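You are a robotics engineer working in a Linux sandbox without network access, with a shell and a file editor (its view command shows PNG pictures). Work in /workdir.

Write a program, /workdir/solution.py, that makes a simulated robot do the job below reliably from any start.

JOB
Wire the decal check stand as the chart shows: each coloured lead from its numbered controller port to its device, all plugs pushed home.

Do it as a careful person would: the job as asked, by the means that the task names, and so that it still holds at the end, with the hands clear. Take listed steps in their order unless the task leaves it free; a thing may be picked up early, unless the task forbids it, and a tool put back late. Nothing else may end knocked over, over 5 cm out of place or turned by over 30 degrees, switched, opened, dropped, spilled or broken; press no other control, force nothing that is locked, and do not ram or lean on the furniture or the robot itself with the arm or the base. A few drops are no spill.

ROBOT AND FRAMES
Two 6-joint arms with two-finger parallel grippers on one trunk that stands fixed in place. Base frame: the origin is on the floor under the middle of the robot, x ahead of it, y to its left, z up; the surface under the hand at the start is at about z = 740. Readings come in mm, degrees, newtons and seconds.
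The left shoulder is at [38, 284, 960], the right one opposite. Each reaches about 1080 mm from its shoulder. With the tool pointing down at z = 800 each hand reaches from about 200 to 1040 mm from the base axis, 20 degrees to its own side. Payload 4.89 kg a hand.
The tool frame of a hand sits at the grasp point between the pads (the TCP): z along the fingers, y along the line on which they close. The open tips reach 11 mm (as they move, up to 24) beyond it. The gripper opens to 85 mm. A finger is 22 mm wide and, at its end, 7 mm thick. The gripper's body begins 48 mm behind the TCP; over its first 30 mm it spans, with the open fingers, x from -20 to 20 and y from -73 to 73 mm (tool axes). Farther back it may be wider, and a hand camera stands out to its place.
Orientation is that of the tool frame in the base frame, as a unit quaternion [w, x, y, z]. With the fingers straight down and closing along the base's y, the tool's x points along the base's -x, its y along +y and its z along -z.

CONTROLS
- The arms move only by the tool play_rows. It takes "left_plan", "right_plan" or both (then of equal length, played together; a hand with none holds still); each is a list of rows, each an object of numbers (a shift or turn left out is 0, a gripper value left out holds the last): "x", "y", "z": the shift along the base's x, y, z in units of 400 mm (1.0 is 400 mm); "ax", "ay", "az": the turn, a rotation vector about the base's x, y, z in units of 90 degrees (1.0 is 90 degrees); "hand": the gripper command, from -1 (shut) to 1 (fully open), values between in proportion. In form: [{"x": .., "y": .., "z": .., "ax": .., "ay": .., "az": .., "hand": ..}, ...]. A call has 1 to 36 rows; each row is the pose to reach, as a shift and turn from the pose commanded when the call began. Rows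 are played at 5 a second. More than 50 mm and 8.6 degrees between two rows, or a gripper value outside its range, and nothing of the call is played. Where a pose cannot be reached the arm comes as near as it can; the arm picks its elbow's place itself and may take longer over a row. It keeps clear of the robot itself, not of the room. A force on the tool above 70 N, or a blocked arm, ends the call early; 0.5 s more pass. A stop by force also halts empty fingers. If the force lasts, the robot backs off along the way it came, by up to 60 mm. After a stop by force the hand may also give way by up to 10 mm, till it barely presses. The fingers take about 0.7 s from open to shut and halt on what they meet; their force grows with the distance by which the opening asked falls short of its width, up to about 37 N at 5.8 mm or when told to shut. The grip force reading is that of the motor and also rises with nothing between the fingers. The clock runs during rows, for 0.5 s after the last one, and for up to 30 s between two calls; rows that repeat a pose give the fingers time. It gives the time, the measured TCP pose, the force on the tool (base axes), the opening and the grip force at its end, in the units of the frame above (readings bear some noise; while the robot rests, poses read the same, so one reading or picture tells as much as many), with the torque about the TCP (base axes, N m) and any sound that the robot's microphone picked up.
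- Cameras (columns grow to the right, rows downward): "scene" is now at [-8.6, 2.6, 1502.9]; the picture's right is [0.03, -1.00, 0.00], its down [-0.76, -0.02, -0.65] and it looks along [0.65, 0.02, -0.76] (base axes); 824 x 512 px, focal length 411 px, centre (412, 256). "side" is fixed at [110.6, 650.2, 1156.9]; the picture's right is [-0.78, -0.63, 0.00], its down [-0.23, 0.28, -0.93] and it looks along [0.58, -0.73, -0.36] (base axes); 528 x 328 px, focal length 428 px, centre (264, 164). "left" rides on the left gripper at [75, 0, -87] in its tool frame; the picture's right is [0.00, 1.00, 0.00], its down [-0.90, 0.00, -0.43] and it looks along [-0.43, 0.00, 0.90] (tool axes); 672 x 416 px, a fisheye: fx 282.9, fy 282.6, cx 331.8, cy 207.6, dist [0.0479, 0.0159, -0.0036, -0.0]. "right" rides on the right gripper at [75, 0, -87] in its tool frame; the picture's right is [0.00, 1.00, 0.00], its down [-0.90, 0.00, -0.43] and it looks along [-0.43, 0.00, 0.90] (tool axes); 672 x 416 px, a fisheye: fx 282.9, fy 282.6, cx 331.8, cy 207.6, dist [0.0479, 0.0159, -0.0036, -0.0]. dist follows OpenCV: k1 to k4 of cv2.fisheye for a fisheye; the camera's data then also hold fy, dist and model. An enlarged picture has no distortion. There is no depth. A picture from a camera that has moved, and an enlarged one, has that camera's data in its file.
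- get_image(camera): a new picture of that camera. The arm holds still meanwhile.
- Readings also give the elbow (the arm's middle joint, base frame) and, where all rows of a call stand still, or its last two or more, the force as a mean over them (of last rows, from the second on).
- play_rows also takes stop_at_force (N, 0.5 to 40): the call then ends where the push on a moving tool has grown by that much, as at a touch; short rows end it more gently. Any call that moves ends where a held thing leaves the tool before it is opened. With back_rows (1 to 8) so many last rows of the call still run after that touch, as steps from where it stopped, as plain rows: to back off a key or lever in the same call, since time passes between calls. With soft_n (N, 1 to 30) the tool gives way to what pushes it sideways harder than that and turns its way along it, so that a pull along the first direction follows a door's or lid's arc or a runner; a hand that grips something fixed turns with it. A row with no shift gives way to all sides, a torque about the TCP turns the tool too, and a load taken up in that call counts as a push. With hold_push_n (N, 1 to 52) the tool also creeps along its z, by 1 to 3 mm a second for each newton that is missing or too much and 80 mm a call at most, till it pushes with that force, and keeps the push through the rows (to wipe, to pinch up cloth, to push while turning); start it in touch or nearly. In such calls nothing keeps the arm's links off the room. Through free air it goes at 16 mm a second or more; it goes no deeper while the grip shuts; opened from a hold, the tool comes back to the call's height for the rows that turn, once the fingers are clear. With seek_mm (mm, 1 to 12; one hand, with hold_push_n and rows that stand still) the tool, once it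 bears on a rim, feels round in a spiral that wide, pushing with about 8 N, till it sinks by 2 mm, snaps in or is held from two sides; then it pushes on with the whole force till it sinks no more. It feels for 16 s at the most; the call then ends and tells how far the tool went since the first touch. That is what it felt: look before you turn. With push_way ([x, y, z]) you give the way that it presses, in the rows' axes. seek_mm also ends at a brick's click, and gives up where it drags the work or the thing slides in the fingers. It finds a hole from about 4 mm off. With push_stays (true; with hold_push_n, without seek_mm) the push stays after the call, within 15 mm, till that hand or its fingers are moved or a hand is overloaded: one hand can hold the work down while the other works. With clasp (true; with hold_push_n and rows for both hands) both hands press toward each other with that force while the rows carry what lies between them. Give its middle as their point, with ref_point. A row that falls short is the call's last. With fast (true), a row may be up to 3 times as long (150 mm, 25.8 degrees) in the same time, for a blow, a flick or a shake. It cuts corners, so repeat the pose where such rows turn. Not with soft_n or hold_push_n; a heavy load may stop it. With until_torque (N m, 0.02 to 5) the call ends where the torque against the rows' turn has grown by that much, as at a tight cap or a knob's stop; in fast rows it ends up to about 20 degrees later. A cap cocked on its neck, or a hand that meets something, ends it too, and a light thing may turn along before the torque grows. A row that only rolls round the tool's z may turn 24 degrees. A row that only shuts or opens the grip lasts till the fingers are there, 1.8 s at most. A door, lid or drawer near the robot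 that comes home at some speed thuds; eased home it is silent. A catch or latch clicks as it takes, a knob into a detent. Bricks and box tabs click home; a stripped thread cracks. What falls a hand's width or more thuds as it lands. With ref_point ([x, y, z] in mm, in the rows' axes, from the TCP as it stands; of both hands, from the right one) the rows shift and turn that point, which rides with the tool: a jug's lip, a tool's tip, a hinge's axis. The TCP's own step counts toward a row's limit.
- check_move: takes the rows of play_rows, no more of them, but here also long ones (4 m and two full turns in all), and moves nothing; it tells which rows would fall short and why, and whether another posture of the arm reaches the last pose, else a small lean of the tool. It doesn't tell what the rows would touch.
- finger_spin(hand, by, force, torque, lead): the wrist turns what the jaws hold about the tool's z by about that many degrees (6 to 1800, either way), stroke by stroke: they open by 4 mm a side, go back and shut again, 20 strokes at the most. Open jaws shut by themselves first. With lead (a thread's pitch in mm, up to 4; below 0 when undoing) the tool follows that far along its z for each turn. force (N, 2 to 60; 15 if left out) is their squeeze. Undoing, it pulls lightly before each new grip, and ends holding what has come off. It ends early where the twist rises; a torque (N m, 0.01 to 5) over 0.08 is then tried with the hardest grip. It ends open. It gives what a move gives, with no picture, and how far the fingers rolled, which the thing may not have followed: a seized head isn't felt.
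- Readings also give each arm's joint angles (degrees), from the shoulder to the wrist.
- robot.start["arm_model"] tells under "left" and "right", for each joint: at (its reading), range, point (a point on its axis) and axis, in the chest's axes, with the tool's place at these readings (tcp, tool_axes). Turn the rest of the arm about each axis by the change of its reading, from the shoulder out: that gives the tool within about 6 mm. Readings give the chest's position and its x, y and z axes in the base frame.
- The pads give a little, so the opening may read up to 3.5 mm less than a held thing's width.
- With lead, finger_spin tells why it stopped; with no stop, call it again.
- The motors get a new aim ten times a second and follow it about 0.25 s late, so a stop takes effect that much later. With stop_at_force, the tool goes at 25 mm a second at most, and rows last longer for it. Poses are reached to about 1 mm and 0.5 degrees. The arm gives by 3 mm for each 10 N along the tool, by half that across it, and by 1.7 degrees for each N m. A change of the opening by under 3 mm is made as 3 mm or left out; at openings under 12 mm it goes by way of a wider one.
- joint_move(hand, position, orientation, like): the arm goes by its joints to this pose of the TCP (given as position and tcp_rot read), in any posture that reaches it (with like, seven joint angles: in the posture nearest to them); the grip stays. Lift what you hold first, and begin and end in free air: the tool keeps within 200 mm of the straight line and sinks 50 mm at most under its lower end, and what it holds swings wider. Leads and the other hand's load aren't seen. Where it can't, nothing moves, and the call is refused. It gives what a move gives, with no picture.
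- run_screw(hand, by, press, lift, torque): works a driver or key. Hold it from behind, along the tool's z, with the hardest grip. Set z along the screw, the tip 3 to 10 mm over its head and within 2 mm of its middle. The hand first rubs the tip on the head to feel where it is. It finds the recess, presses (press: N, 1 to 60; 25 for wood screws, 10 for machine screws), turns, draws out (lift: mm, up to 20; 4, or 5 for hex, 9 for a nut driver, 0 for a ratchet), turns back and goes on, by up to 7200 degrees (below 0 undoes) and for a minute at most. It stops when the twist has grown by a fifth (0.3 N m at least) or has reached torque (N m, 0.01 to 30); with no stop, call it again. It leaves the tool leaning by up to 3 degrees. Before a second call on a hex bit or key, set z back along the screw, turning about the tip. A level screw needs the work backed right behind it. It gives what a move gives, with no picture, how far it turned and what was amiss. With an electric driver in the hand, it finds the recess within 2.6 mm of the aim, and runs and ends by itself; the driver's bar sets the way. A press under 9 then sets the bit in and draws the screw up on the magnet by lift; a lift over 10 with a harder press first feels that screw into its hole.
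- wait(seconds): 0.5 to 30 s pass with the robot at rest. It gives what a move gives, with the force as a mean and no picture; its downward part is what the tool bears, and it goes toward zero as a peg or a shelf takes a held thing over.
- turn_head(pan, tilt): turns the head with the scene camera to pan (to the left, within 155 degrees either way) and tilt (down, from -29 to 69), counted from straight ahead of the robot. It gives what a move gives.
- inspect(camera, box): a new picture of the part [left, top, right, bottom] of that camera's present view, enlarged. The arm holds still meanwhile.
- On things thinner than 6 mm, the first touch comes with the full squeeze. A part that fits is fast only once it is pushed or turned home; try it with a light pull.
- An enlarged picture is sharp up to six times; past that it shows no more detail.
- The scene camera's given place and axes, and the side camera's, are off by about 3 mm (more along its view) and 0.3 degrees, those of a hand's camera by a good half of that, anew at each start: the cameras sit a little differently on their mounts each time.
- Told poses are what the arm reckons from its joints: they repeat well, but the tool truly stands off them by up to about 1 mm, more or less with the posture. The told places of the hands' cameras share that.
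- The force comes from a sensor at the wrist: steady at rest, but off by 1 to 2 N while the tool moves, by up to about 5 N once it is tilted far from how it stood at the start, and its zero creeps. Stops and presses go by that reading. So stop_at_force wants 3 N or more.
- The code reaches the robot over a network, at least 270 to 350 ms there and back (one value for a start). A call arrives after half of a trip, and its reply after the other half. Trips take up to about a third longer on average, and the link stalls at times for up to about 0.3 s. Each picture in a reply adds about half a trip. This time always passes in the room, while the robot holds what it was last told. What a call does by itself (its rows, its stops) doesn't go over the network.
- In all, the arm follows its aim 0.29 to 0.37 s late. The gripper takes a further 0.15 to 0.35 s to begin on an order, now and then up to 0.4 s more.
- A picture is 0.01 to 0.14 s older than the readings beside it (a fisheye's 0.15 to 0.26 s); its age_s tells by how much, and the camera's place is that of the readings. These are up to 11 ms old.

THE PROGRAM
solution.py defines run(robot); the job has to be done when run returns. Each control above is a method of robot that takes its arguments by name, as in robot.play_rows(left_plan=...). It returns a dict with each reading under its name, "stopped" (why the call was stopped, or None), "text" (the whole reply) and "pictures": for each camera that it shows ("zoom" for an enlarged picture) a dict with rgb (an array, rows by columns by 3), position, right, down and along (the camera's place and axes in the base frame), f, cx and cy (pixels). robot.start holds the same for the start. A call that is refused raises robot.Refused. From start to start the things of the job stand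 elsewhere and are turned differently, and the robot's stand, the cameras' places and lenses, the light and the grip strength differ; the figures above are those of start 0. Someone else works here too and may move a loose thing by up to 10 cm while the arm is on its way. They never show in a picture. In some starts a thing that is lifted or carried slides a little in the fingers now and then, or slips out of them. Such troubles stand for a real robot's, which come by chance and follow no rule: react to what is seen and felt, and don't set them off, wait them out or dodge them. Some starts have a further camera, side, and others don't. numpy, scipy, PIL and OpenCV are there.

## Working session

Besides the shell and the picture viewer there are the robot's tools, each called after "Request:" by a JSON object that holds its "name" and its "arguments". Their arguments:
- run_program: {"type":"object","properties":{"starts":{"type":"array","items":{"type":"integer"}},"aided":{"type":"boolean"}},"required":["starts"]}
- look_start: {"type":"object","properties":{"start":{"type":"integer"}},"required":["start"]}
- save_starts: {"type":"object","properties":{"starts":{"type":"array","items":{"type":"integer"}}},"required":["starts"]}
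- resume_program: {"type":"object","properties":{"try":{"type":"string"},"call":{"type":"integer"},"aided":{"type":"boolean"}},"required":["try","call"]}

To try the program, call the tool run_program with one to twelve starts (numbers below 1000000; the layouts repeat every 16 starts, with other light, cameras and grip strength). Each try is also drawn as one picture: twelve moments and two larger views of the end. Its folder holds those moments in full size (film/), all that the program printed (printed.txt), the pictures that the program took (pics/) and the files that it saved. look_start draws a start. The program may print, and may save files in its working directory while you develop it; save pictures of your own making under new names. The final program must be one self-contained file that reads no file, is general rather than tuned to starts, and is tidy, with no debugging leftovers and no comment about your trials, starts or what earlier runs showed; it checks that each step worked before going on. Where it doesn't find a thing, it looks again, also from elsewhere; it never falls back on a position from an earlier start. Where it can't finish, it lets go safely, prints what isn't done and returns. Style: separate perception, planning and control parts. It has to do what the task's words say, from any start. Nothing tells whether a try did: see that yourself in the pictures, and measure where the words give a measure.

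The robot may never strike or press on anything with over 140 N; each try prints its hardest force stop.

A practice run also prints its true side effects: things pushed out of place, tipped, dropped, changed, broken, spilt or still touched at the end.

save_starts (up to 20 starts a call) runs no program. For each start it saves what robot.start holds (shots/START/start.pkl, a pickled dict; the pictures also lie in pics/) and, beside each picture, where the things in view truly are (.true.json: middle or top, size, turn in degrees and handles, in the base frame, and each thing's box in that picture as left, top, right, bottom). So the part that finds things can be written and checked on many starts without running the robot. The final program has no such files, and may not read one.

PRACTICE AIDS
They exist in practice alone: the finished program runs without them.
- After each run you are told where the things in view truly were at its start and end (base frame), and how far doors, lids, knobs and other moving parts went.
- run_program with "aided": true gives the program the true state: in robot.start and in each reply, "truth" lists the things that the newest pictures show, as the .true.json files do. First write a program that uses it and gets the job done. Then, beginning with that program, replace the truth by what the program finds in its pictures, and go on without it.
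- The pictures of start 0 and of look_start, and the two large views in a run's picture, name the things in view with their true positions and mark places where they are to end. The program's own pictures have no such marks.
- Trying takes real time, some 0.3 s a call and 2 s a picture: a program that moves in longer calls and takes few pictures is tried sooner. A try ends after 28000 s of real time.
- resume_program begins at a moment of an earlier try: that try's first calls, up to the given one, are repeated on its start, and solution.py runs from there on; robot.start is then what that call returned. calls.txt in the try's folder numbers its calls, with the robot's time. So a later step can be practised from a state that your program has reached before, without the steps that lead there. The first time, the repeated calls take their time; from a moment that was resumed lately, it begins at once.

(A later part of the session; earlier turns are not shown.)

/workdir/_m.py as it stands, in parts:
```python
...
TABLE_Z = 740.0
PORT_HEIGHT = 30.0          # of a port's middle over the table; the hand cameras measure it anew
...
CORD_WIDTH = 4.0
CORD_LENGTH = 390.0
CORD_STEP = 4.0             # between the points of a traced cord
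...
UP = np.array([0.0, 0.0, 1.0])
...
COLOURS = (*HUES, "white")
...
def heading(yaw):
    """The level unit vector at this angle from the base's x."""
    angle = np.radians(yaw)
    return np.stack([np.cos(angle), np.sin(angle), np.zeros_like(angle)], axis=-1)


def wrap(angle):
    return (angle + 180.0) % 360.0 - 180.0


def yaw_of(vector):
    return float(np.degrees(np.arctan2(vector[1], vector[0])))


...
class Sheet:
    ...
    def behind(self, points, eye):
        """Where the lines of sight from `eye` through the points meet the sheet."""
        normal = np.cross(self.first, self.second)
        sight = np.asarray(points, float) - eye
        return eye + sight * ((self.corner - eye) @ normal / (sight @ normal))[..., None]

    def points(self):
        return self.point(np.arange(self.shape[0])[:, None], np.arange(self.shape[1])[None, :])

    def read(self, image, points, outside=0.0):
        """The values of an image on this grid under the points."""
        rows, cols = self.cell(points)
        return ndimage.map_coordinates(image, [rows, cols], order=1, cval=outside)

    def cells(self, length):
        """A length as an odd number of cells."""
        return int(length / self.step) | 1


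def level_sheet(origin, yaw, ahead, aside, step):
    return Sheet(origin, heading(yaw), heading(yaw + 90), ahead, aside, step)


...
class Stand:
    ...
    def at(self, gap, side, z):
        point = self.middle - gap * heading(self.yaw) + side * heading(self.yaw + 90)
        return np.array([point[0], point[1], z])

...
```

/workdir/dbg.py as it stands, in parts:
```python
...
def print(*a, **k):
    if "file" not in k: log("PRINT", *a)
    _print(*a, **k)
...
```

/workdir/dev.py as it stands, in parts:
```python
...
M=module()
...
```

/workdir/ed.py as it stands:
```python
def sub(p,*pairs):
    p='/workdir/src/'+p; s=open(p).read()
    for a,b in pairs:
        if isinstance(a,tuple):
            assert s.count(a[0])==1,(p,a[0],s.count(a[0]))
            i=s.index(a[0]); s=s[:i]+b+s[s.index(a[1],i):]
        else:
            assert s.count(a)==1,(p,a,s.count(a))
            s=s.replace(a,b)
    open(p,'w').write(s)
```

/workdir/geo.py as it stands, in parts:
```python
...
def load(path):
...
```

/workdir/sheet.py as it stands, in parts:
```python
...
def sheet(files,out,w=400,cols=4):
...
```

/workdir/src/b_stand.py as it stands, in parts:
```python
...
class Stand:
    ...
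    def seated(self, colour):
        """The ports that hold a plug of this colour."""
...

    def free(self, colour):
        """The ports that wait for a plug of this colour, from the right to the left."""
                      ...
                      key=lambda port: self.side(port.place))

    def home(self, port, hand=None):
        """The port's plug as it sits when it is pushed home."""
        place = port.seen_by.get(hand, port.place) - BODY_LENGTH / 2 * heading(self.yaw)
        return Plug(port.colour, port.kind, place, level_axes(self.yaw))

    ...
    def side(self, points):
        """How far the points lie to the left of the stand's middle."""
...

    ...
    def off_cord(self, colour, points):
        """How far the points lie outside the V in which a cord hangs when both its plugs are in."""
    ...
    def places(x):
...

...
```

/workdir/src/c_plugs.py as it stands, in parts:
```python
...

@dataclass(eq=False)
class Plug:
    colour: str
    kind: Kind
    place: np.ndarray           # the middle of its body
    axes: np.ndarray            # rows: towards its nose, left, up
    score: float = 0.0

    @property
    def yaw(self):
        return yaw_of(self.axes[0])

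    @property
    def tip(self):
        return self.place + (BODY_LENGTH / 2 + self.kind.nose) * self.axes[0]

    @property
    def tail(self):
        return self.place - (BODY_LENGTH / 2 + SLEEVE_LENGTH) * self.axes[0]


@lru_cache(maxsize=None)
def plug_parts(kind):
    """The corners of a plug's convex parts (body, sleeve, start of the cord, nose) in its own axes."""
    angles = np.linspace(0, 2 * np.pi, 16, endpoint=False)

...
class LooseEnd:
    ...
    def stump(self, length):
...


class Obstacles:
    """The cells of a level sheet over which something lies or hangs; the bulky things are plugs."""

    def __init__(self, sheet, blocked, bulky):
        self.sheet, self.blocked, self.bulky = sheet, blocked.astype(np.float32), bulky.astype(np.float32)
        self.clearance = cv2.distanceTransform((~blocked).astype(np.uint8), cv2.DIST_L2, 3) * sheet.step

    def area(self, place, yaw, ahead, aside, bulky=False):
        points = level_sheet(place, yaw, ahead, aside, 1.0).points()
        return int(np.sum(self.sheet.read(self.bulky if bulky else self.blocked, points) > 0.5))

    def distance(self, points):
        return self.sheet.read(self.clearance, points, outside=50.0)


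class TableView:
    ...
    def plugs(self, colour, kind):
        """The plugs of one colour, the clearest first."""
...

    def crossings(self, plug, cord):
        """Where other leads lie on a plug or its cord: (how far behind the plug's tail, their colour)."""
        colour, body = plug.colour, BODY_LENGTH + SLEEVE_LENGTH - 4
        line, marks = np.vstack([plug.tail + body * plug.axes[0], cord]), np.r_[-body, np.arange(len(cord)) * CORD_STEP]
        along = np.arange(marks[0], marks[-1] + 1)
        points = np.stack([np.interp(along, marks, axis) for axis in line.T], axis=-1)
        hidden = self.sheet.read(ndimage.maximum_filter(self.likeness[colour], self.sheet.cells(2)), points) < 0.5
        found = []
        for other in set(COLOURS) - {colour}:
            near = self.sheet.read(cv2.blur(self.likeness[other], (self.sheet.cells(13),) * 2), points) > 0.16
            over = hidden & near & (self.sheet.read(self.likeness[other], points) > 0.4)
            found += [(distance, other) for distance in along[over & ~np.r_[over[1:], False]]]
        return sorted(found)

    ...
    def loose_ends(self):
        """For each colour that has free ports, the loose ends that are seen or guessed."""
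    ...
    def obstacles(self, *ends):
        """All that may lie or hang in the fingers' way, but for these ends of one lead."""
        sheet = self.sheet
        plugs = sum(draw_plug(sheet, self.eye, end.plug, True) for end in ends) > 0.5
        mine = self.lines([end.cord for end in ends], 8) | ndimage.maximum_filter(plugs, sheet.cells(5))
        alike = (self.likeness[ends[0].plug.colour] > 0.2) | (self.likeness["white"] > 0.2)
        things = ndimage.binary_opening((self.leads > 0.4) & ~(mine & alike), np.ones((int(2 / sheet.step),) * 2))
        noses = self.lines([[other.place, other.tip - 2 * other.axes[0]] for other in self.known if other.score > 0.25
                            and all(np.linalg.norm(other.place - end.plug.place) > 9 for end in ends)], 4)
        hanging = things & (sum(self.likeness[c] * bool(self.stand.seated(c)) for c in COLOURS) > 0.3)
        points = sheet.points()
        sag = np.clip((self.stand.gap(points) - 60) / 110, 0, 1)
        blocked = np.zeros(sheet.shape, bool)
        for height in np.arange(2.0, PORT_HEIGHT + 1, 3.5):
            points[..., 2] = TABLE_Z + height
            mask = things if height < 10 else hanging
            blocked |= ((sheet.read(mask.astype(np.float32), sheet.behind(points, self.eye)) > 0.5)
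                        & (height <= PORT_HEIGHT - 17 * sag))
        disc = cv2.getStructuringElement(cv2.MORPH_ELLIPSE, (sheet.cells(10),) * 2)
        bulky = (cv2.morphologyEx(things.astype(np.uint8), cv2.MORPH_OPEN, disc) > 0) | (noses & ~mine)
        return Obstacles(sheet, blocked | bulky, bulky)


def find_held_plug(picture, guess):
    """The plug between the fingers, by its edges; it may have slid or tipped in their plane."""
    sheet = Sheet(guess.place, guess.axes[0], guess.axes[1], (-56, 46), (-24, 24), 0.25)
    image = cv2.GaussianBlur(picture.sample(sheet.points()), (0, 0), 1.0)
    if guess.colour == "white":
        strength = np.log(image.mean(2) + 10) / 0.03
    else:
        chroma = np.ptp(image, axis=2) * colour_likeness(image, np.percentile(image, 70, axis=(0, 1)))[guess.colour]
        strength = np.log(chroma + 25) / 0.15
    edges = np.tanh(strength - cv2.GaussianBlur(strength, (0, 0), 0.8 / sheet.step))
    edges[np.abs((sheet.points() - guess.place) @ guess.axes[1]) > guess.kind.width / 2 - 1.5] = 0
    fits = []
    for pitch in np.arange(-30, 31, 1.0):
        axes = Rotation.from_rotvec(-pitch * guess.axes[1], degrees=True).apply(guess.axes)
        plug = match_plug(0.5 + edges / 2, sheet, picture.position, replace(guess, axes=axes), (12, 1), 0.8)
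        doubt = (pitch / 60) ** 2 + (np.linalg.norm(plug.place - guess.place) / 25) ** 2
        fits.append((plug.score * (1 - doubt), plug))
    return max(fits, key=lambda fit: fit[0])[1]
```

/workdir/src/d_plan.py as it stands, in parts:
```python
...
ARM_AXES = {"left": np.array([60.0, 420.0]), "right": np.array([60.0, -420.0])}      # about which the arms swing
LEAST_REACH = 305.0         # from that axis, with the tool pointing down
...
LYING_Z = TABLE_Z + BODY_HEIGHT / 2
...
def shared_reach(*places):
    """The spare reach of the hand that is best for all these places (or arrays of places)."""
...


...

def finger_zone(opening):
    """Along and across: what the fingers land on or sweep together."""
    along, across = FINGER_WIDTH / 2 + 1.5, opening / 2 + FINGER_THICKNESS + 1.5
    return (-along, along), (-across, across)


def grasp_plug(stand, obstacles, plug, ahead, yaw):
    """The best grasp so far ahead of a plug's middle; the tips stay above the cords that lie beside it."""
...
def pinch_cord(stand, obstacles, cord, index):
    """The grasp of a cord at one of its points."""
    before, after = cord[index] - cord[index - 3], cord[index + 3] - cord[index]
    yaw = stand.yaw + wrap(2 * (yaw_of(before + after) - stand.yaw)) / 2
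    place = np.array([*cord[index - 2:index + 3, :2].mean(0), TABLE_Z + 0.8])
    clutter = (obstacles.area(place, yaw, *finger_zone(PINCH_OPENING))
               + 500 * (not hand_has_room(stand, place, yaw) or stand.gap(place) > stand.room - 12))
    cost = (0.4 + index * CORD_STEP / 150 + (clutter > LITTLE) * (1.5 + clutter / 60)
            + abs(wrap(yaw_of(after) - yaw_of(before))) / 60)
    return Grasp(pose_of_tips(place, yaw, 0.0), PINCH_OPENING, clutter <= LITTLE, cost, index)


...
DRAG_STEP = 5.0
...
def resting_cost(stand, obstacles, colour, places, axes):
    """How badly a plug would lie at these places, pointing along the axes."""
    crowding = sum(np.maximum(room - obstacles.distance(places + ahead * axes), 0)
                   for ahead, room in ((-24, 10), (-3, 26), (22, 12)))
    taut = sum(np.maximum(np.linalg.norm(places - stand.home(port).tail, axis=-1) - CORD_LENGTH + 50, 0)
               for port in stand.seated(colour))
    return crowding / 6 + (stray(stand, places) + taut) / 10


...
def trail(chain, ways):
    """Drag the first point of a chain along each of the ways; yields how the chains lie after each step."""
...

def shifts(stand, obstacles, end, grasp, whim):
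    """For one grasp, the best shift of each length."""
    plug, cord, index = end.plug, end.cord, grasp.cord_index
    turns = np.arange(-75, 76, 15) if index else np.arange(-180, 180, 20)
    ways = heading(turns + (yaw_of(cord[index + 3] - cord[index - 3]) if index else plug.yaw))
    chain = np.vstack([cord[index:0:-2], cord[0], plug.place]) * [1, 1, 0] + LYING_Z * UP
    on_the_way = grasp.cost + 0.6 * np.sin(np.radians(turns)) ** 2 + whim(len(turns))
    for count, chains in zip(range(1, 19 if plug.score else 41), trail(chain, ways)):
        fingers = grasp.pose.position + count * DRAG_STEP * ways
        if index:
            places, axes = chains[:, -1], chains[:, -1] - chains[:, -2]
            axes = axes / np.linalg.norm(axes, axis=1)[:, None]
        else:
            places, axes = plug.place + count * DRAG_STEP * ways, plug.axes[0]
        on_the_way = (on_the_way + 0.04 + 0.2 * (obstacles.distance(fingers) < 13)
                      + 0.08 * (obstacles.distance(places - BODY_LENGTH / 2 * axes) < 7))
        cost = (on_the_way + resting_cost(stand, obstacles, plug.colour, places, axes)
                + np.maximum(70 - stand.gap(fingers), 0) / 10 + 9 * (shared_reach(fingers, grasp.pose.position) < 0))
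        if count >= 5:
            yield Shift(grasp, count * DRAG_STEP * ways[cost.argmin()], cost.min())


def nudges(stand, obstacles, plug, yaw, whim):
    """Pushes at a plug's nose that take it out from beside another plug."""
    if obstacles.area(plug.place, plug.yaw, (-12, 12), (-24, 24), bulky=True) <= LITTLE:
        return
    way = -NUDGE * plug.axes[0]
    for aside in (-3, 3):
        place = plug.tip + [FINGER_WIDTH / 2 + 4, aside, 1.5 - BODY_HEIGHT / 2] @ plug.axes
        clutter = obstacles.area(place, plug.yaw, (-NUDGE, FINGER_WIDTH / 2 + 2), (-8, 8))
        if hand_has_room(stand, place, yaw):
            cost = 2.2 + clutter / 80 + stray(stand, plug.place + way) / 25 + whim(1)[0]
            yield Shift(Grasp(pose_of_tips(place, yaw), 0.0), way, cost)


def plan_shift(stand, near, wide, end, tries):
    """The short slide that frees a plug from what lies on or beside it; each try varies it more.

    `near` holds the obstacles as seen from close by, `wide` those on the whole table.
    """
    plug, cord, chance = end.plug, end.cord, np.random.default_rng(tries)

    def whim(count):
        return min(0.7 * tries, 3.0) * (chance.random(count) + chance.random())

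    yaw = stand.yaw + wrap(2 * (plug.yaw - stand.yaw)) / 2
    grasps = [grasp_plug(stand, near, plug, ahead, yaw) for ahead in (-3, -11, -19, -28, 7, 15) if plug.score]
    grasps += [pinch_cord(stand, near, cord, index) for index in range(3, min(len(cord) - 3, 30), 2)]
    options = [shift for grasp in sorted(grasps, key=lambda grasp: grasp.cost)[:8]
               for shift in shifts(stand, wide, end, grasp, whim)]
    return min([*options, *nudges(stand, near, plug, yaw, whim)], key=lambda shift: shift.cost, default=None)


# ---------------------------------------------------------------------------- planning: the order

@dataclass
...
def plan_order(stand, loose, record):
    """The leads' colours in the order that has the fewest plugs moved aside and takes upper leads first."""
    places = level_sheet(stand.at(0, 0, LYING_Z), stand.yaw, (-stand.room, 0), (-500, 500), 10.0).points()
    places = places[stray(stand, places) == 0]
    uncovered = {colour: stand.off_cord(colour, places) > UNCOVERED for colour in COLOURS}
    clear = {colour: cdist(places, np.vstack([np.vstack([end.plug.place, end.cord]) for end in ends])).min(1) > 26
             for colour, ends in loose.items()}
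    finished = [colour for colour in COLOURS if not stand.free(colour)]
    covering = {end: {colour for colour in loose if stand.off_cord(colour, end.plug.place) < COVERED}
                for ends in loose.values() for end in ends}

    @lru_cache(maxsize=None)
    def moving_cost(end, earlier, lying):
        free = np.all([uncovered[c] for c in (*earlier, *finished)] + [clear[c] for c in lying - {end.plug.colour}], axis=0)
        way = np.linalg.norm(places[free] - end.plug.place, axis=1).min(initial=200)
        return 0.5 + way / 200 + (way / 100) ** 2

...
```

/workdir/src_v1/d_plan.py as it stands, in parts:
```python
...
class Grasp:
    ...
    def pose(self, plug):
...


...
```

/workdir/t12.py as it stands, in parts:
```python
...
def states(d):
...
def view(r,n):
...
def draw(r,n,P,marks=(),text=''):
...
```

View /workdir/v/a.png

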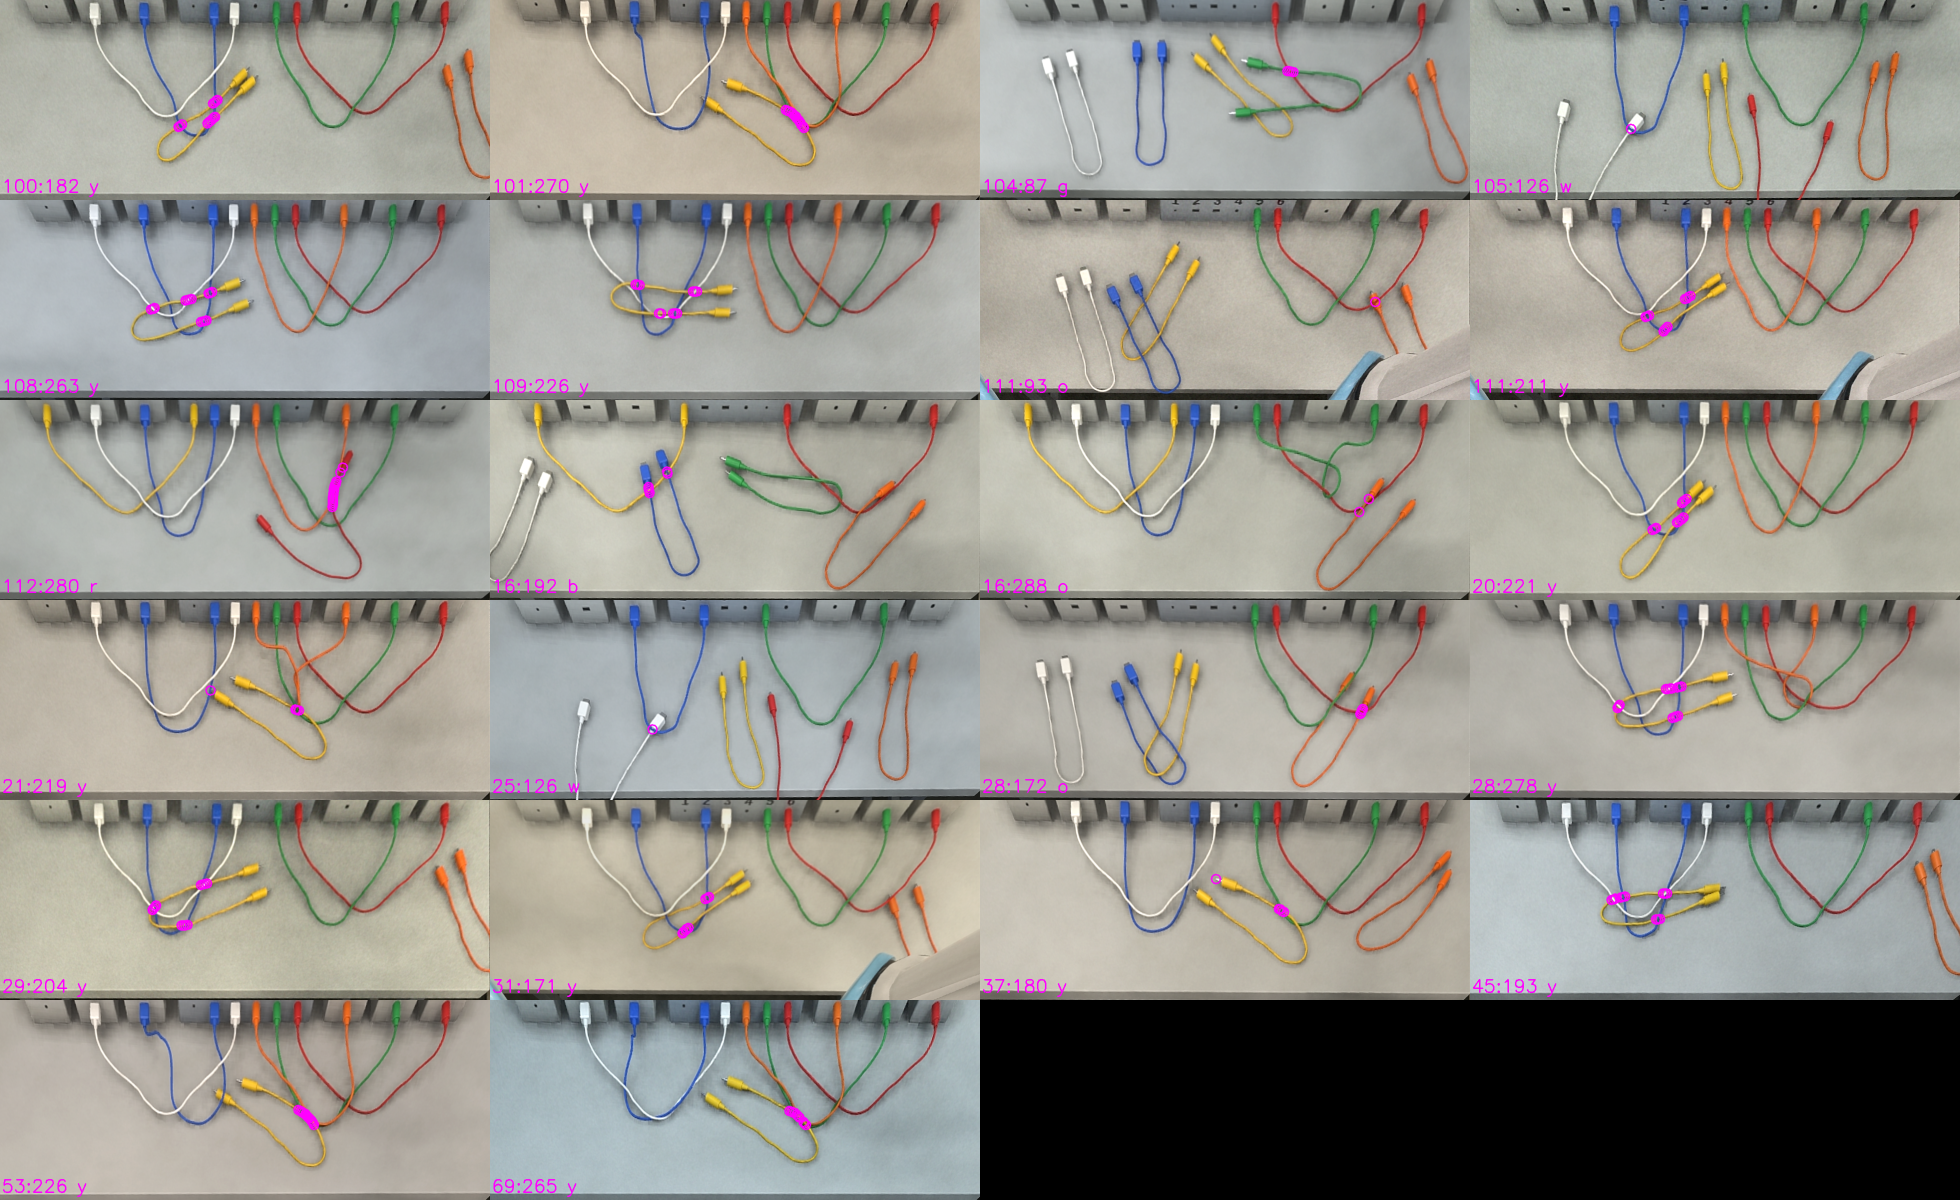

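View /workdir/v/b.png

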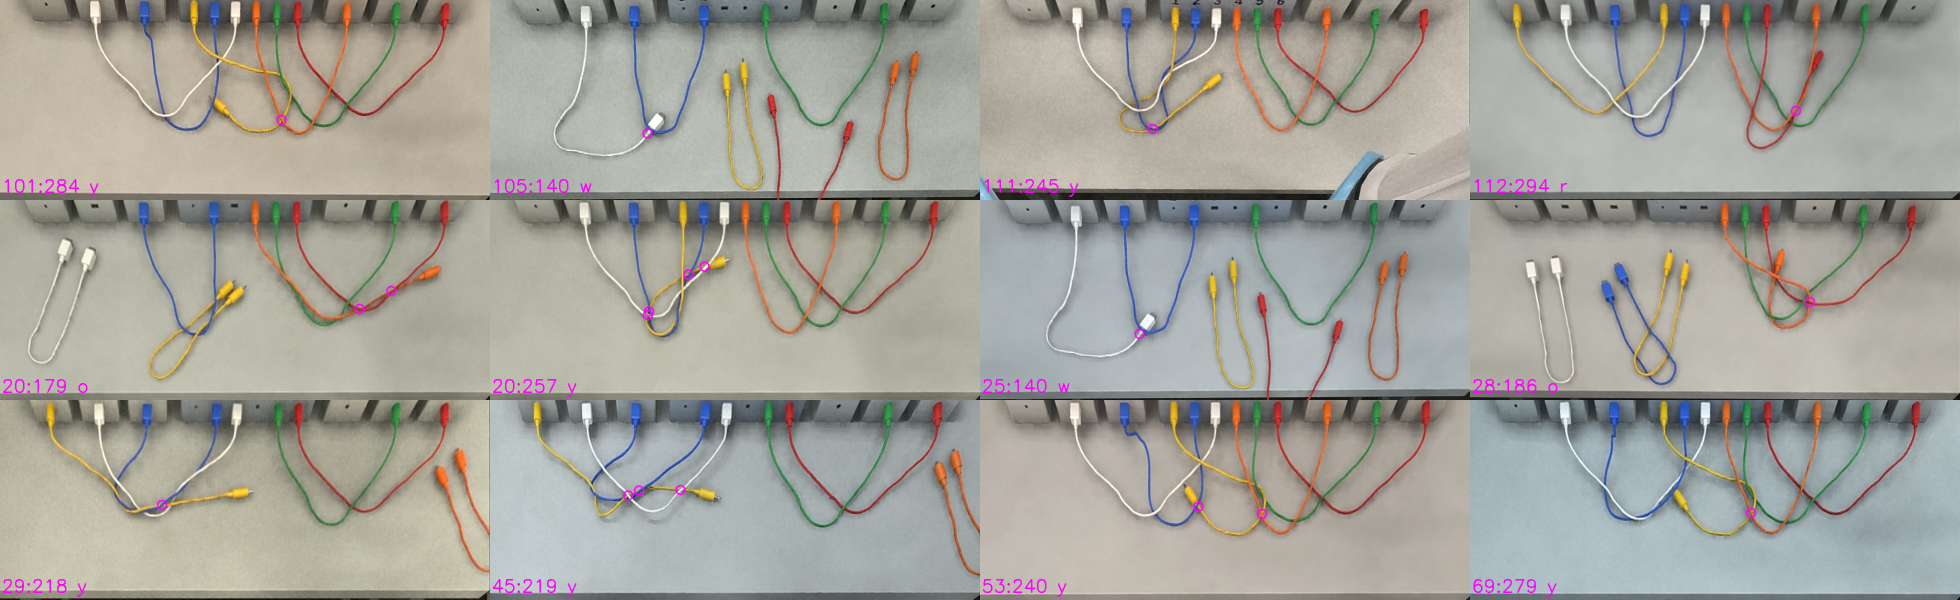

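```bash
cd /workdir && cp -r src src_v3 && grep -h " check " runs/01[123]*/log.txt | awk '$(NF-1)>0.2{print $NF}' | sort -n | uniq -c | tr '\n' ';'; echo
cat > e1.py <<'E'
from ed import sub
sub('b_stand.py',
('''    def home(self, port, hand=None):''','''    def finished(self):
        """The colours of the leads that have both plugs in."""
        return [colour for colour in COLOURS if not self.free(colour)]

    def home(self, port, hand=None):'''))
sub('c_plugs.py',
('''    """The cells of a level sheet over which something lies or hangs; the bulky things are plugs."""''',
 '''    """The cells of a level sheet over which something lies or hangs; bulky is what the fingers can't stay above."""'''),
('''            near = self.sheet.read(cv2.blur(self.likeness[other], (self.sheet.cells(13),) * 2), points) > 0.16
            over = hidden & near & (self.sheet.read(self.likeness[other], points) > 0.4)
''','''            over = hidden & self.touches(other, points) & (self.sheet.read(self.likeness[other], points) > 0.4)
'''),
('''    def crossings(self, plug, cord):''','''    def touches(self, colour, points):
        """At which of the points the lead of this colour passes."""
        return self.sheet.read(cv2.blur(self.likeness[colour], (self.sheet.cells(13),) * 2), points) > 0.16

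    def on_table(self, cord):
        """Where the points of a traced cord are, if it lies flat."""
        return level_sheet((TABLE_Z + CORD_WIDTH / 2) * UP, 0, (0, 0), (0, 0), 1).behind(cord, self.eye)

    def crossings(self, plug, cord):'''),
(('''        blocked = np.zeros(sheet.shape, bool)
''','''

def find_held_plug'''),'''        disc = cv2.getStructuringElement(cv2.MORPH_ELLIPSE, (sheet.cells(10),) * 2)
        bulky = (cv2.morphologyEx(things.astype(np.uint8), cv2.MORPH_OPEN, disc) > 0) | (noses & ~mine)
        blocked = bulky.copy()
        for height in np.arange(2.0, PORT_HEIGHT + 1, 3.5):
            points[..., 2] = TABLE_Z + height
            mask = things if height < 10 else hanging
            there = sheet.read(mask.astype(np.float32), sheet.behind(points, self.eye)) > 0.5
            blocked |= there & (height <= PORT_HEIGHT - 17 * sag)
            bulky |= there & (10 < height) & (np.abs(height - PORT_HEIGHT + 4 + 26 * sag) < 4)
        return Obstacles(sheet, blocked, bulky)
'''))
sub('d_plan.py',
('''@dataclass
class Step:
    """Put a loose end into its port or, if `rest` is a place, lay it there for later."""
    end: LooseEnd
    port: Port
    rest: np.ndarray = None
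    cost: float = 0.0


def stray(stand, places):
    """How far the places lie outside the part of the table where plugs can be seen and taken."""
    gap, half_width = stand.gap(places), max(abs(stand.side(port.place)) for port in stand.ports) + 55
    near_arm = [LEAST_REACH + 15 - np.linalg.norm(places[..., :2] - axis, axis=-1) for axis in ARM_AXES.values()]
    limits = [75 - gap, gap - stand.room + 90, np.abs(stand.side(places)) - half_width, *near_arm]
    return np.maximum(limits, 0).sum(0)
''','''@dataclass
class Shift:
    """Slide a plug along the table: by itself, by the cord behind it or with the shut fingers."""
    grasp: Grasp
    way: np.ndarray
    cost: float


@dataclass
class Step:
    """Put a loose end into its port; or else lay it at `rest` for later, or `draw` its lead out from under others."""
    end: LooseEnd
    port: Port
    rest: np.ndarray = None
    draw: Shift = None
    cost: float = 0.0


def stray(stand, places, axes):
    """How far plugs at these places, pointing along the axes, lie outside where they can be seen and taken."""
    gap, half_width = stand.gap(places), max(abs(stand.side(port.place)) for port in stand.ports) + 55
    off_edge = np.maximum(gap, stand.gap(places - 45 * axes)) + 45 - stand.room
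    near_arm = [LEAST_REACH + 15 - np.linalg.norm(places[..., :2] - axis, axis=-1) for axis in ARM_AXES.values()]
    return np.maximum([75 - gap, off_edge, np.abs(stand.side(places)) - half_width, *near_arm], 0).sum(0)
'''),
('''(stray(stand, places) + taut)''','''(stray(stand, places, axes) + taut)'''),
('''@dataclass
class Shift:
    """Slide a plug along the table: by itself, by the cord behind it or with the shut fingers."""
    grasp: Grasp
    way: np.ndarray
    cost: float


def shifts''','''def shifts'''),
('''stray(stand, plug.place + way) / 25''','''stray(stand, plug.place + way, plug.axes[0]) / 25'''),
('''places[stray(stand, places) == 0]''','''places[stray(stand, places, heading(stand.yaw)) == 0]'''),
('''    finished = [colour for colour in COLOURS if not stand.free(colour)]
''','''    finished = stand.finished()
'''),
('''def plan_shift(stand, near, wide, end, tries):
    """The short slide that frees a plug from what lies on or beside it; each try varies it more.

    `near` holds the obstacles as seen from close by, `wide` those on the whole table.
    """
    plug, cord, chance = end.plug, end.cord, np.random.default_rng(tries)

    def whim(count):
        return min(0.7 * tries, 3.0) * (chance.random(count) + chance.random())

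    yaw = stand.yaw + wrap(2 * (plug.yaw - stand.yaw)) / 2
''','''def whims(tries):
    """A source of random costs that grow with the tries, so that what failed isn't done the same way again."""
    chance = np.random.default_rng(tries)
    return lambda count: min(0.7 * tries, 3.0) * (chance.random(count) + chance.random())


def plan_shift(stand, near, wide, end, tries):
    """The short slide that frees a plug from what lies on or beside it.

    `near` holds the obstacles as seen from close by, `wide` those on the whole table.
    """
    plug, cord, whim = end.plug, end.cord, whims(tries)
    yaw = easy_yaw(stand, plug.yaw)
'''),
('''    yaw = stand.yaw + wrap(2 * (yaw_of(before + after) - stand.yaw)) / 2
''','''    yaw = easy_yaw(stand, yaw_of(before + after))
'''),
('''def finger_zone(opening):''','''def easy_yaw(stand, yaw):
    """This yaw or its opposite, whichever faces the stand."""
    return stand.yaw + wrap(2 * (yaw - stand.yaw)) / 2


def finger_zone(opening):'''),
('''# ---------------------------------------------------------------------------- planning: the order
''','''# ---------------------------------------------------------------------------- planning: drawing a lead out

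LINK = 4                    # so many points of a cord make one link of its model
LONGEST_DRAW = 520.0


def snags(view, ends):
    """Where a lead may be caught in finished cords: (how far along it from its first plug, their colour)."""
    stand, first = view.stand, ends[0]
    if stand.seated(first.plug.colour):
        far = np.linalg.norm(first.plug.place - stand.free(first.plug.colour)[0].place) > 130
        return [(along, colour) for along, colour in first.crossings if far and colour in stand.finished()]
    return [(abs(start - k * CORD_STEP), colour) for end, start in zip(ends, (0, CORD_LENGTH))
            for colour in stand.finished() for k in np.flatnonzero(view.touches(colour, end.cord))]


def beyond_cord(stand, colour, places):
    """How far the places lie beyond where a finished cord can be dragged."""
    return (sum(np.linalg.norm(places - stand.home(port).tail, axis=-1) for port in stand.seated(colour)) - CORD_LENGTH) / 2


def draws(stand, obstacles, colour, grasp, along, chains, caught, whim):
    """For one grasp, so far along a lead, the best pull of each length; `chains` run from there to its loose plugs."""
    ways, start = heading(stand.yaw + np.arange(60, 301, 5)), grasp.pose.position
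    threaded = {(other, along if snag < along else CORD_LENGTH - along) for snag, other in caught}
    on_the_way = grasp.cost + whim(len(ways))

    def inside(points, margin):
        return np.clip(1 - np.min([stand.off_cord(other, points) for other in stand.finished()], axis=0) / margin, 0, 1)

    for count, *trails in zip(range(1, int(LONGEST_DRAW / DRAG_STEP)), *(trail(chain, ways) for chain in chains)):
        fingers = start + count * DRAG_STEP * ways
        on_the_way = (on_the_way + 0.015 + 0.15 * inside(fingers, 25) + 0.06 * (obstacles.distance(fingers) < 13)
                      + sum(0.06 * inside(chain[:, -1], 10) for chain in trails))
        if count < 10 or count % 3:
            continue
        cost = (on_the_way + np.maximum(stand.gap(fingers) + 30 - stand.room, 0) / 10
                + 9 * (shared_reach(fingers, start) < 0)
                + np.max([np.maximum(length + 50 - beyond_cord(stand, other, fingers), 0) for other, length in threaded], axis=0) / 45)
        for chain in trails:
            axes = chain[:, -1] - chain[:, -2]
            axes /= np.linalg.norm(axes, axis=1)[:, None]
            cost += 0.5 * resting_cost(stand, obstacles, colour, chain[:, -1], axes) + 0.4 * inside(chain, 20).sum(1)
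        for port in stand.seated(colour):
            cost += np.maximum(np.linalg.norm(fingers - stand.home(port).tail, axis=1) + 25 - (CORD_LENGTH - along), 0)
        yield Shift(grasp, count * DRAG_STEP * ways[cost.argmin()], cost.min())


def plan_draw(view, ends, tries):
    """The pull that takes a lead out from under or through the finished cords, or None if it lies clear of them."""
    stand, caught, whim = view.stand, snags(view, ends), whims(tries)
    if not caught:
        return None
    obstacles, cords = view.obstacles(*ends), [view.on_table(end.cord) for end in ends]
    halves = [np.vstack([end.plug.place, cord[::LINK]]) * [1, 1, 0] + LYING_Z * UP for end, cord in zip(ends, cords)]
    options = []
    for index, (end, cord) in enumerate(zip(ends, cords)):
        others = view.obstacles(end.stump(0))
        grasps = [grasp_plug(stand, view.obstacles(end), end.plug, ahead, easy_yaw(stand, end.plug.yaw))
                  for ahead in (-3, -11, 5) if end.plug.score > 0.25]
        handles = sorted(grasps, key=lambda grasp: grasp.cost)[:1]
        handles += [pinch_cord(stand, view.obstacles(end), cord, k) for k in range(LINK, len(cord) - 3, LINK)]
        line = np.vstack([halves[index], *(half[::-1] for half in halves if half is not halves[index])])
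        for grasp in sorted(handles, key=lambda grasp: grasp.cost)[:7]:
            link = grasp.cord_index and grasp.cord_index // LINK + 1
            chains = [chain for chain in (line[link::-1], line[link:])[:len(ends)] if len(chain) > 1] or [line[:2][::-1]]
            along = abs(index * CORD_LENGTH - grasp.cord_index * CORD_STEP)
            options += draws(stand, obstacles, end.plug.colour, grasp, along, chains, caught, whim)
    return min(options, key=lambda shift: shift.cost, default=None)


# ---------------------------------------------------------------------------- planning: the order
'''))
E
python3 e1.py && cat > t13.py <<'E'
from t12 import *
import time
want={}
for a in sys.argv[2:]:
    d,ns=a.split(':'); want[d]=[int(n) for n in ns.split(',')]
out=[]
for d in want:
    dd=[x for x in sorted(os.listdir('runs')) if x.endswith('start'+d)][-1]
    for r,n,port,rest in states(dd):
        if n not in want[d]: continue
        P,V=view(r,n); ends=V.loose_ends()[port.colour]; t=time.time()
        s=M.plan_draw(V,ends,0)
        if s is None: print(d,n,None); continue
        p=s.grasp.pose.position
        print(d,n,round(time.time()-t,1),s.grasp.cord_index,round(s.grasp.cost,1),round(s.cost,1),end=' | ')
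        out.append(draw(r,n,P,[p,[p,p+s.way]],port.colour[0]))
pickle.dump(out,open('/tmp/t13_%s.pkl'%sys.argv[1],'wb'))
E
cat > t13.sh <<'E'
(python3 t13.py a 100:182 101:270 104:87 105:126 108:263 109:226 111:93,211 112:280 16:192,288 20:221 & python3 t13.py b 21:219 28:172,278 29:204,218 31:171 37:180 45:193,219 53:226 20:179,257 ; wait); python3 -c "
import pickle; from sheet import sheet
sheet(sum([pickle.load(open('/tmp/t13_%s.pkl'%k,'rb')) for k in 'ab'],[]),'v/a.png',490,4)"
E
bash t13.sh
```

```text
      1 -2.5;      7 -2.0;     45 -1.5;    105 -1.0;    143 -0.5;     49 -0.0;     31 0.0;     33 0.5;     17 1.0;      3 1.5;      1 2.0;      3 2.5;      1 3.5;      2 12.0;
21 219 9.5 16 0.9 3.7 | 28 172 5.3 12 0.7 4.0 | 28 278 9.6 12 0.8 4.7 | 29 204 9.6 12 0.8 3.2 | 29 218 4.3 0 0.0 9.2 | 31 171 9.6 44 1.7 3.0 | 37 180 9.6 16 0.8 2.1 | 45 193 9.8 8 0.7 2.9 | 45 219 4.4 0 0.0 9.3 | 53 226 10.0 40 1.5 3.6 | 20 179 4.4 0 3.3 11.9 | 20 257 4.6 20 1.0 11.1 | 100 182 9.4 40 1.6 2.8 | 101 270 9.6 44 1.8 3.8 | 104 87 7.7 0 0.0 3.2 | 105 126 None
108 263 9.8 44 1.8 4.5 | 109 226 9.8 40 1.5 5.2 | 111 93 None
111 211 9.9 40 1.6 3.0 | 112 280 10.2 32 1.4 3.5 | 16 192 9.4 32 1.3 4.4 | 16 288 10.0 24 1.0 1.9 | 20 221 9.7 28 1.1 2.5 | 
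```

View /workdir/v/a.png

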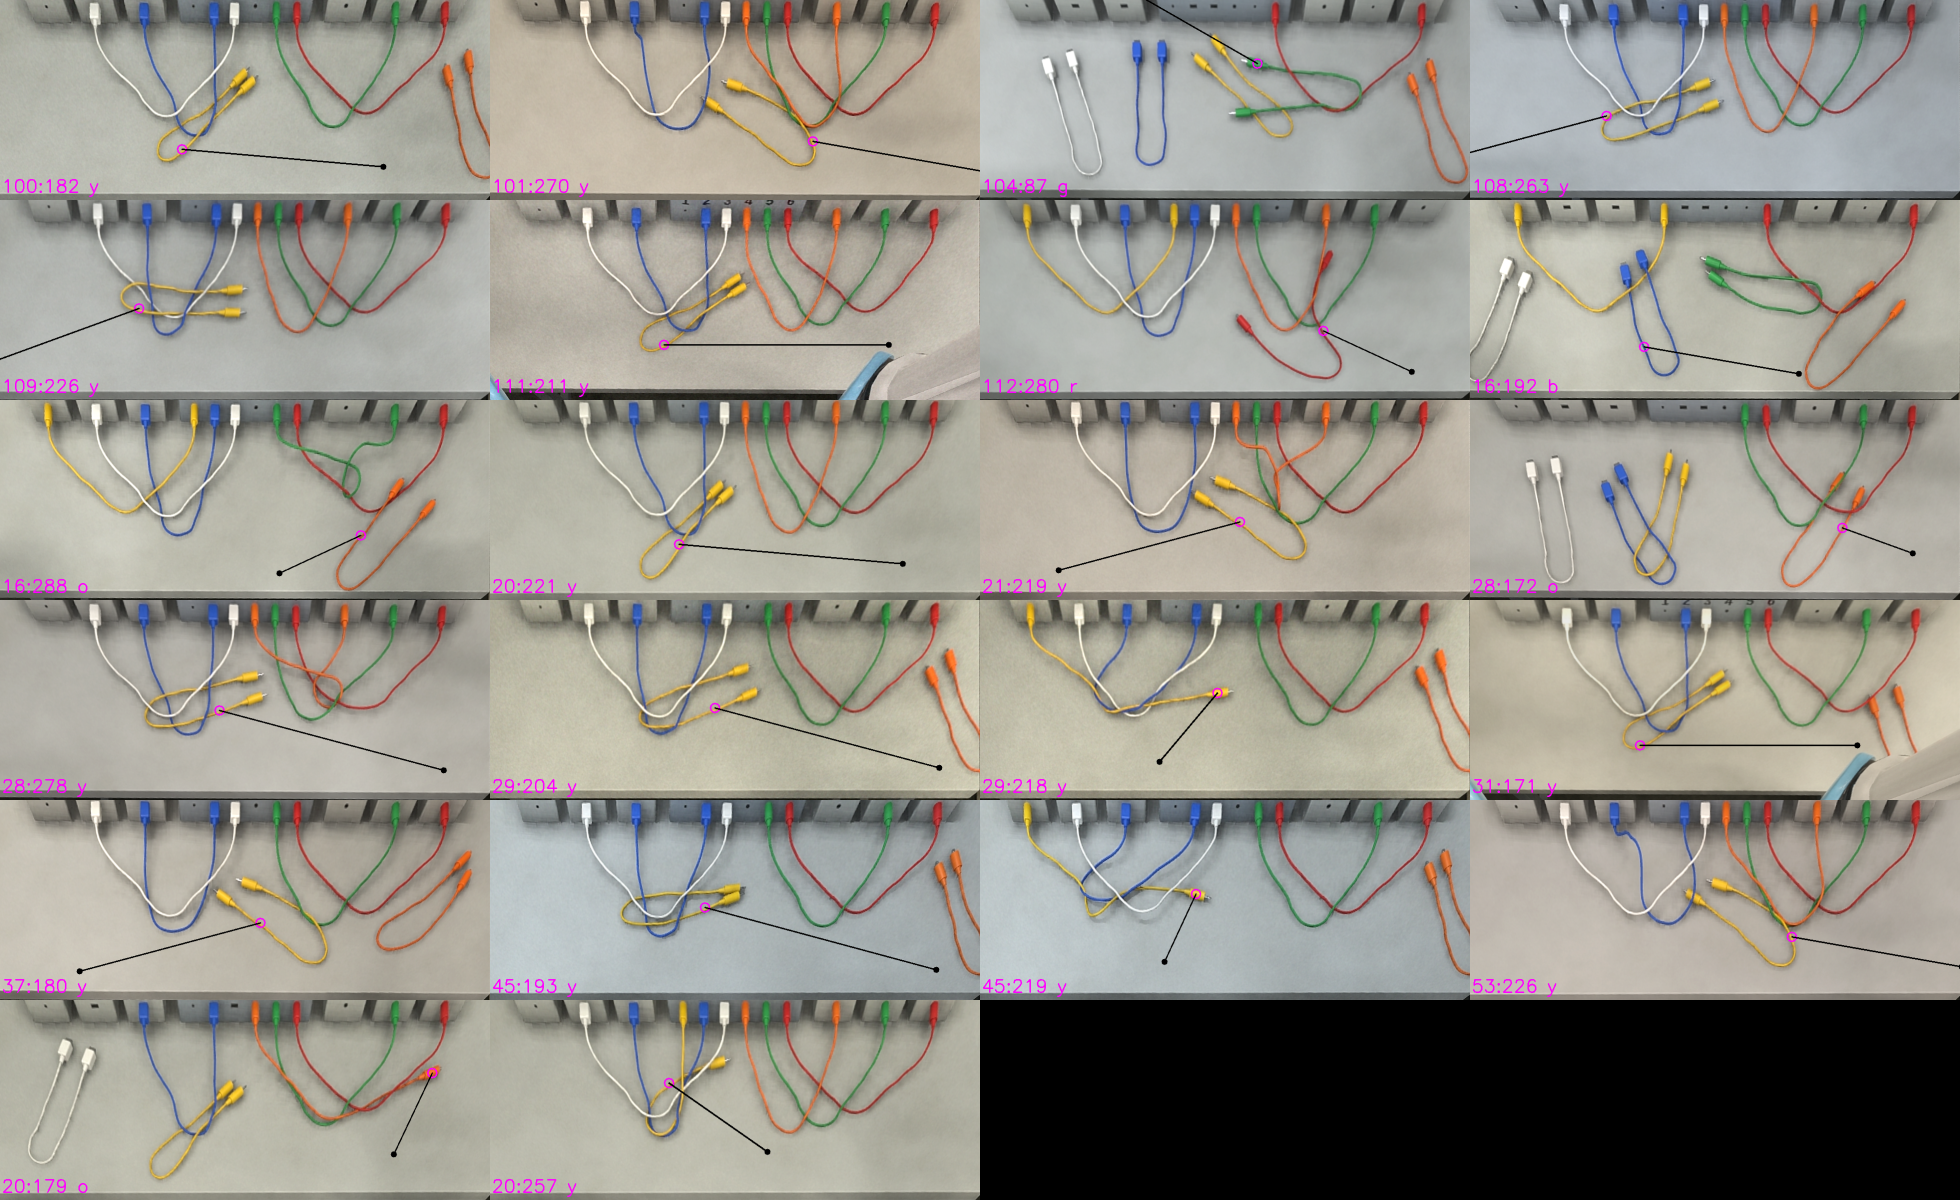

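```bash
cd /workdir && cat > e2.py <<'E'
from ed import sub
sub('d_plan.py',
(('''LINK = 4 ''','''# ---------------------------------------------------------------------------- planning: the order'''),
'''def beyond_cord(stand, colour, places):
    """How far the places lie beyond where a finished cord can be dragged."""
    return (sum(np.linalg.norm(places - stand.home(port).tail, axis=-1) for port in stand.seated(colour)) - CORD_LENGTH) / 2


def draw_by(stand, obstacles, grasp, trailing, whim):
    """The best pull with one grasp, to the free strip along the table's edge.

    `trailing` holds, for each finished cord that the lead touches, its colour and the length that has to pass it.
    """
    start = grasp.pose.position
    goals = level_sheet(stand.at(stand.room - 50, 0, start[2]), stand.yaw, (0, 40), (-400, 400), 20.0).points().reshape(-1, 3)
    paths, lengths = np.linspace(start, goals, 30), np.linalg.norm(goals - start, axis=1)
    off_cords = np.min([stand.off_cord(colour, paths) for colour in stand.finished()], axis=0)
    rough = 0.002 + 0.03 * np.clip(1 - off_cords / 25, 0, 1) + 0.01 * (obstacles.distance(paths) < 13)
    left_in = np.max([length + 80 - beyond_cord(stand, colour, goals) for colour, length in trailing], axis=0)
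    cost = (grasp.cost + lengths * rough.mean(0) + np.maximum(left_in, 0) / 70 + whim(len(goals))
            + np.maximum(35 - obstacles.distance(goals), 0) / 12 + stray(stand, goals, np.zeros(3)) / 10
            + 50 * (shared_reach(goals, start) < 0) + 50 * (lengths < 50))
    return Shift(grasp, goals[cost.argmin()] - start, cost.min())


def plan_draw(view, ends, tries):
    """The pull that takes a loose lead out from under or through the finished cords; None if it lies clear of them."""
    stand, whim = view.stand, whims(tries)
    touches = [(colour, end, k) for colour in stand.finished() for end in ends
               for k in np.flatnonzero(view.touches(colour, np.vstack([end.plug.tail, end.cord])))]
    if not touches:
        return None
    others, options = view.obstacles(*ends), []
    for end in ends:
        obstacles, cord = view.obstacles(end), view.on_table(end.cord)
        grasps = [grasp_plug(stand, obstacles, end.plug, ahead, easy_yaw(stand, end.plug.yaw)) for ahead in (-3, -11, 5)]
        for grasp in grasps + [pinch_cord(stand, obstacles, cord, k) for k in range(4, len(cord) - 3, 3)]:
            along = grasp.cord_index * CORD_STEP
            trailing = {(colour, along if other is end and k <= grasp.cord_index else CORD_LENGTH - along)
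                        for colour, other, k in touches}
            grasp.cost += 0.5 * bool(along) + 3 * (not grasp.free)
            options.append(draw_by(stand, others, grasp, trailing, whim))
    return min(options, key=lambda shift: shift.cost)


'''))
E
python3 e2.py; sed -i 's/29:204,218/29:204/; s/45:193,219/45:193/; s/ 20:179,257/ 69:265 25:126/' t13.sh; bash t13.sh
```

```text
100 182 0.8 37 2.0 2.9 | 101 270 0.7 22 1.6 2.6 | 104 87 0.7 0 0.7 2.7 | 105 126 None
108 263 0.7 43 2.1 3.8 | 109 226 0.7 0 0.0 4.1 | 111 93 None
111 211 0.7 43 2.2 5.0 | 112 280 0.7 34 1.9 2.7 | 16 192 0.7 10 1.2 2.8 | 16 288 0.7 19 1.5 1.9 | 20 221 0.7 28 1.6 2.6 | Traceback (most recent call last):
  File "/workdir/t13.py", line 9, in <module>
    for r,n,port,rest in states(dd):
                         ~~~~~~^^^^
  File "/workdir/t12.py", line 6, in states
    r=Run(d); st=r.stand; st.room=340; lines=[l.split() for l in open(r.d+'/log.txt')]
  File "/workdir/dev.py", line 24, in __init__
    ports=[M.Port(n,[k for k in M.KINDS if k.name==kn][0],pl,sb,c) for n,kn,pl,sb,c in d['ports']]
           ^^^^^^
AttributeError: module '_m' has no attribute 'Port'
```

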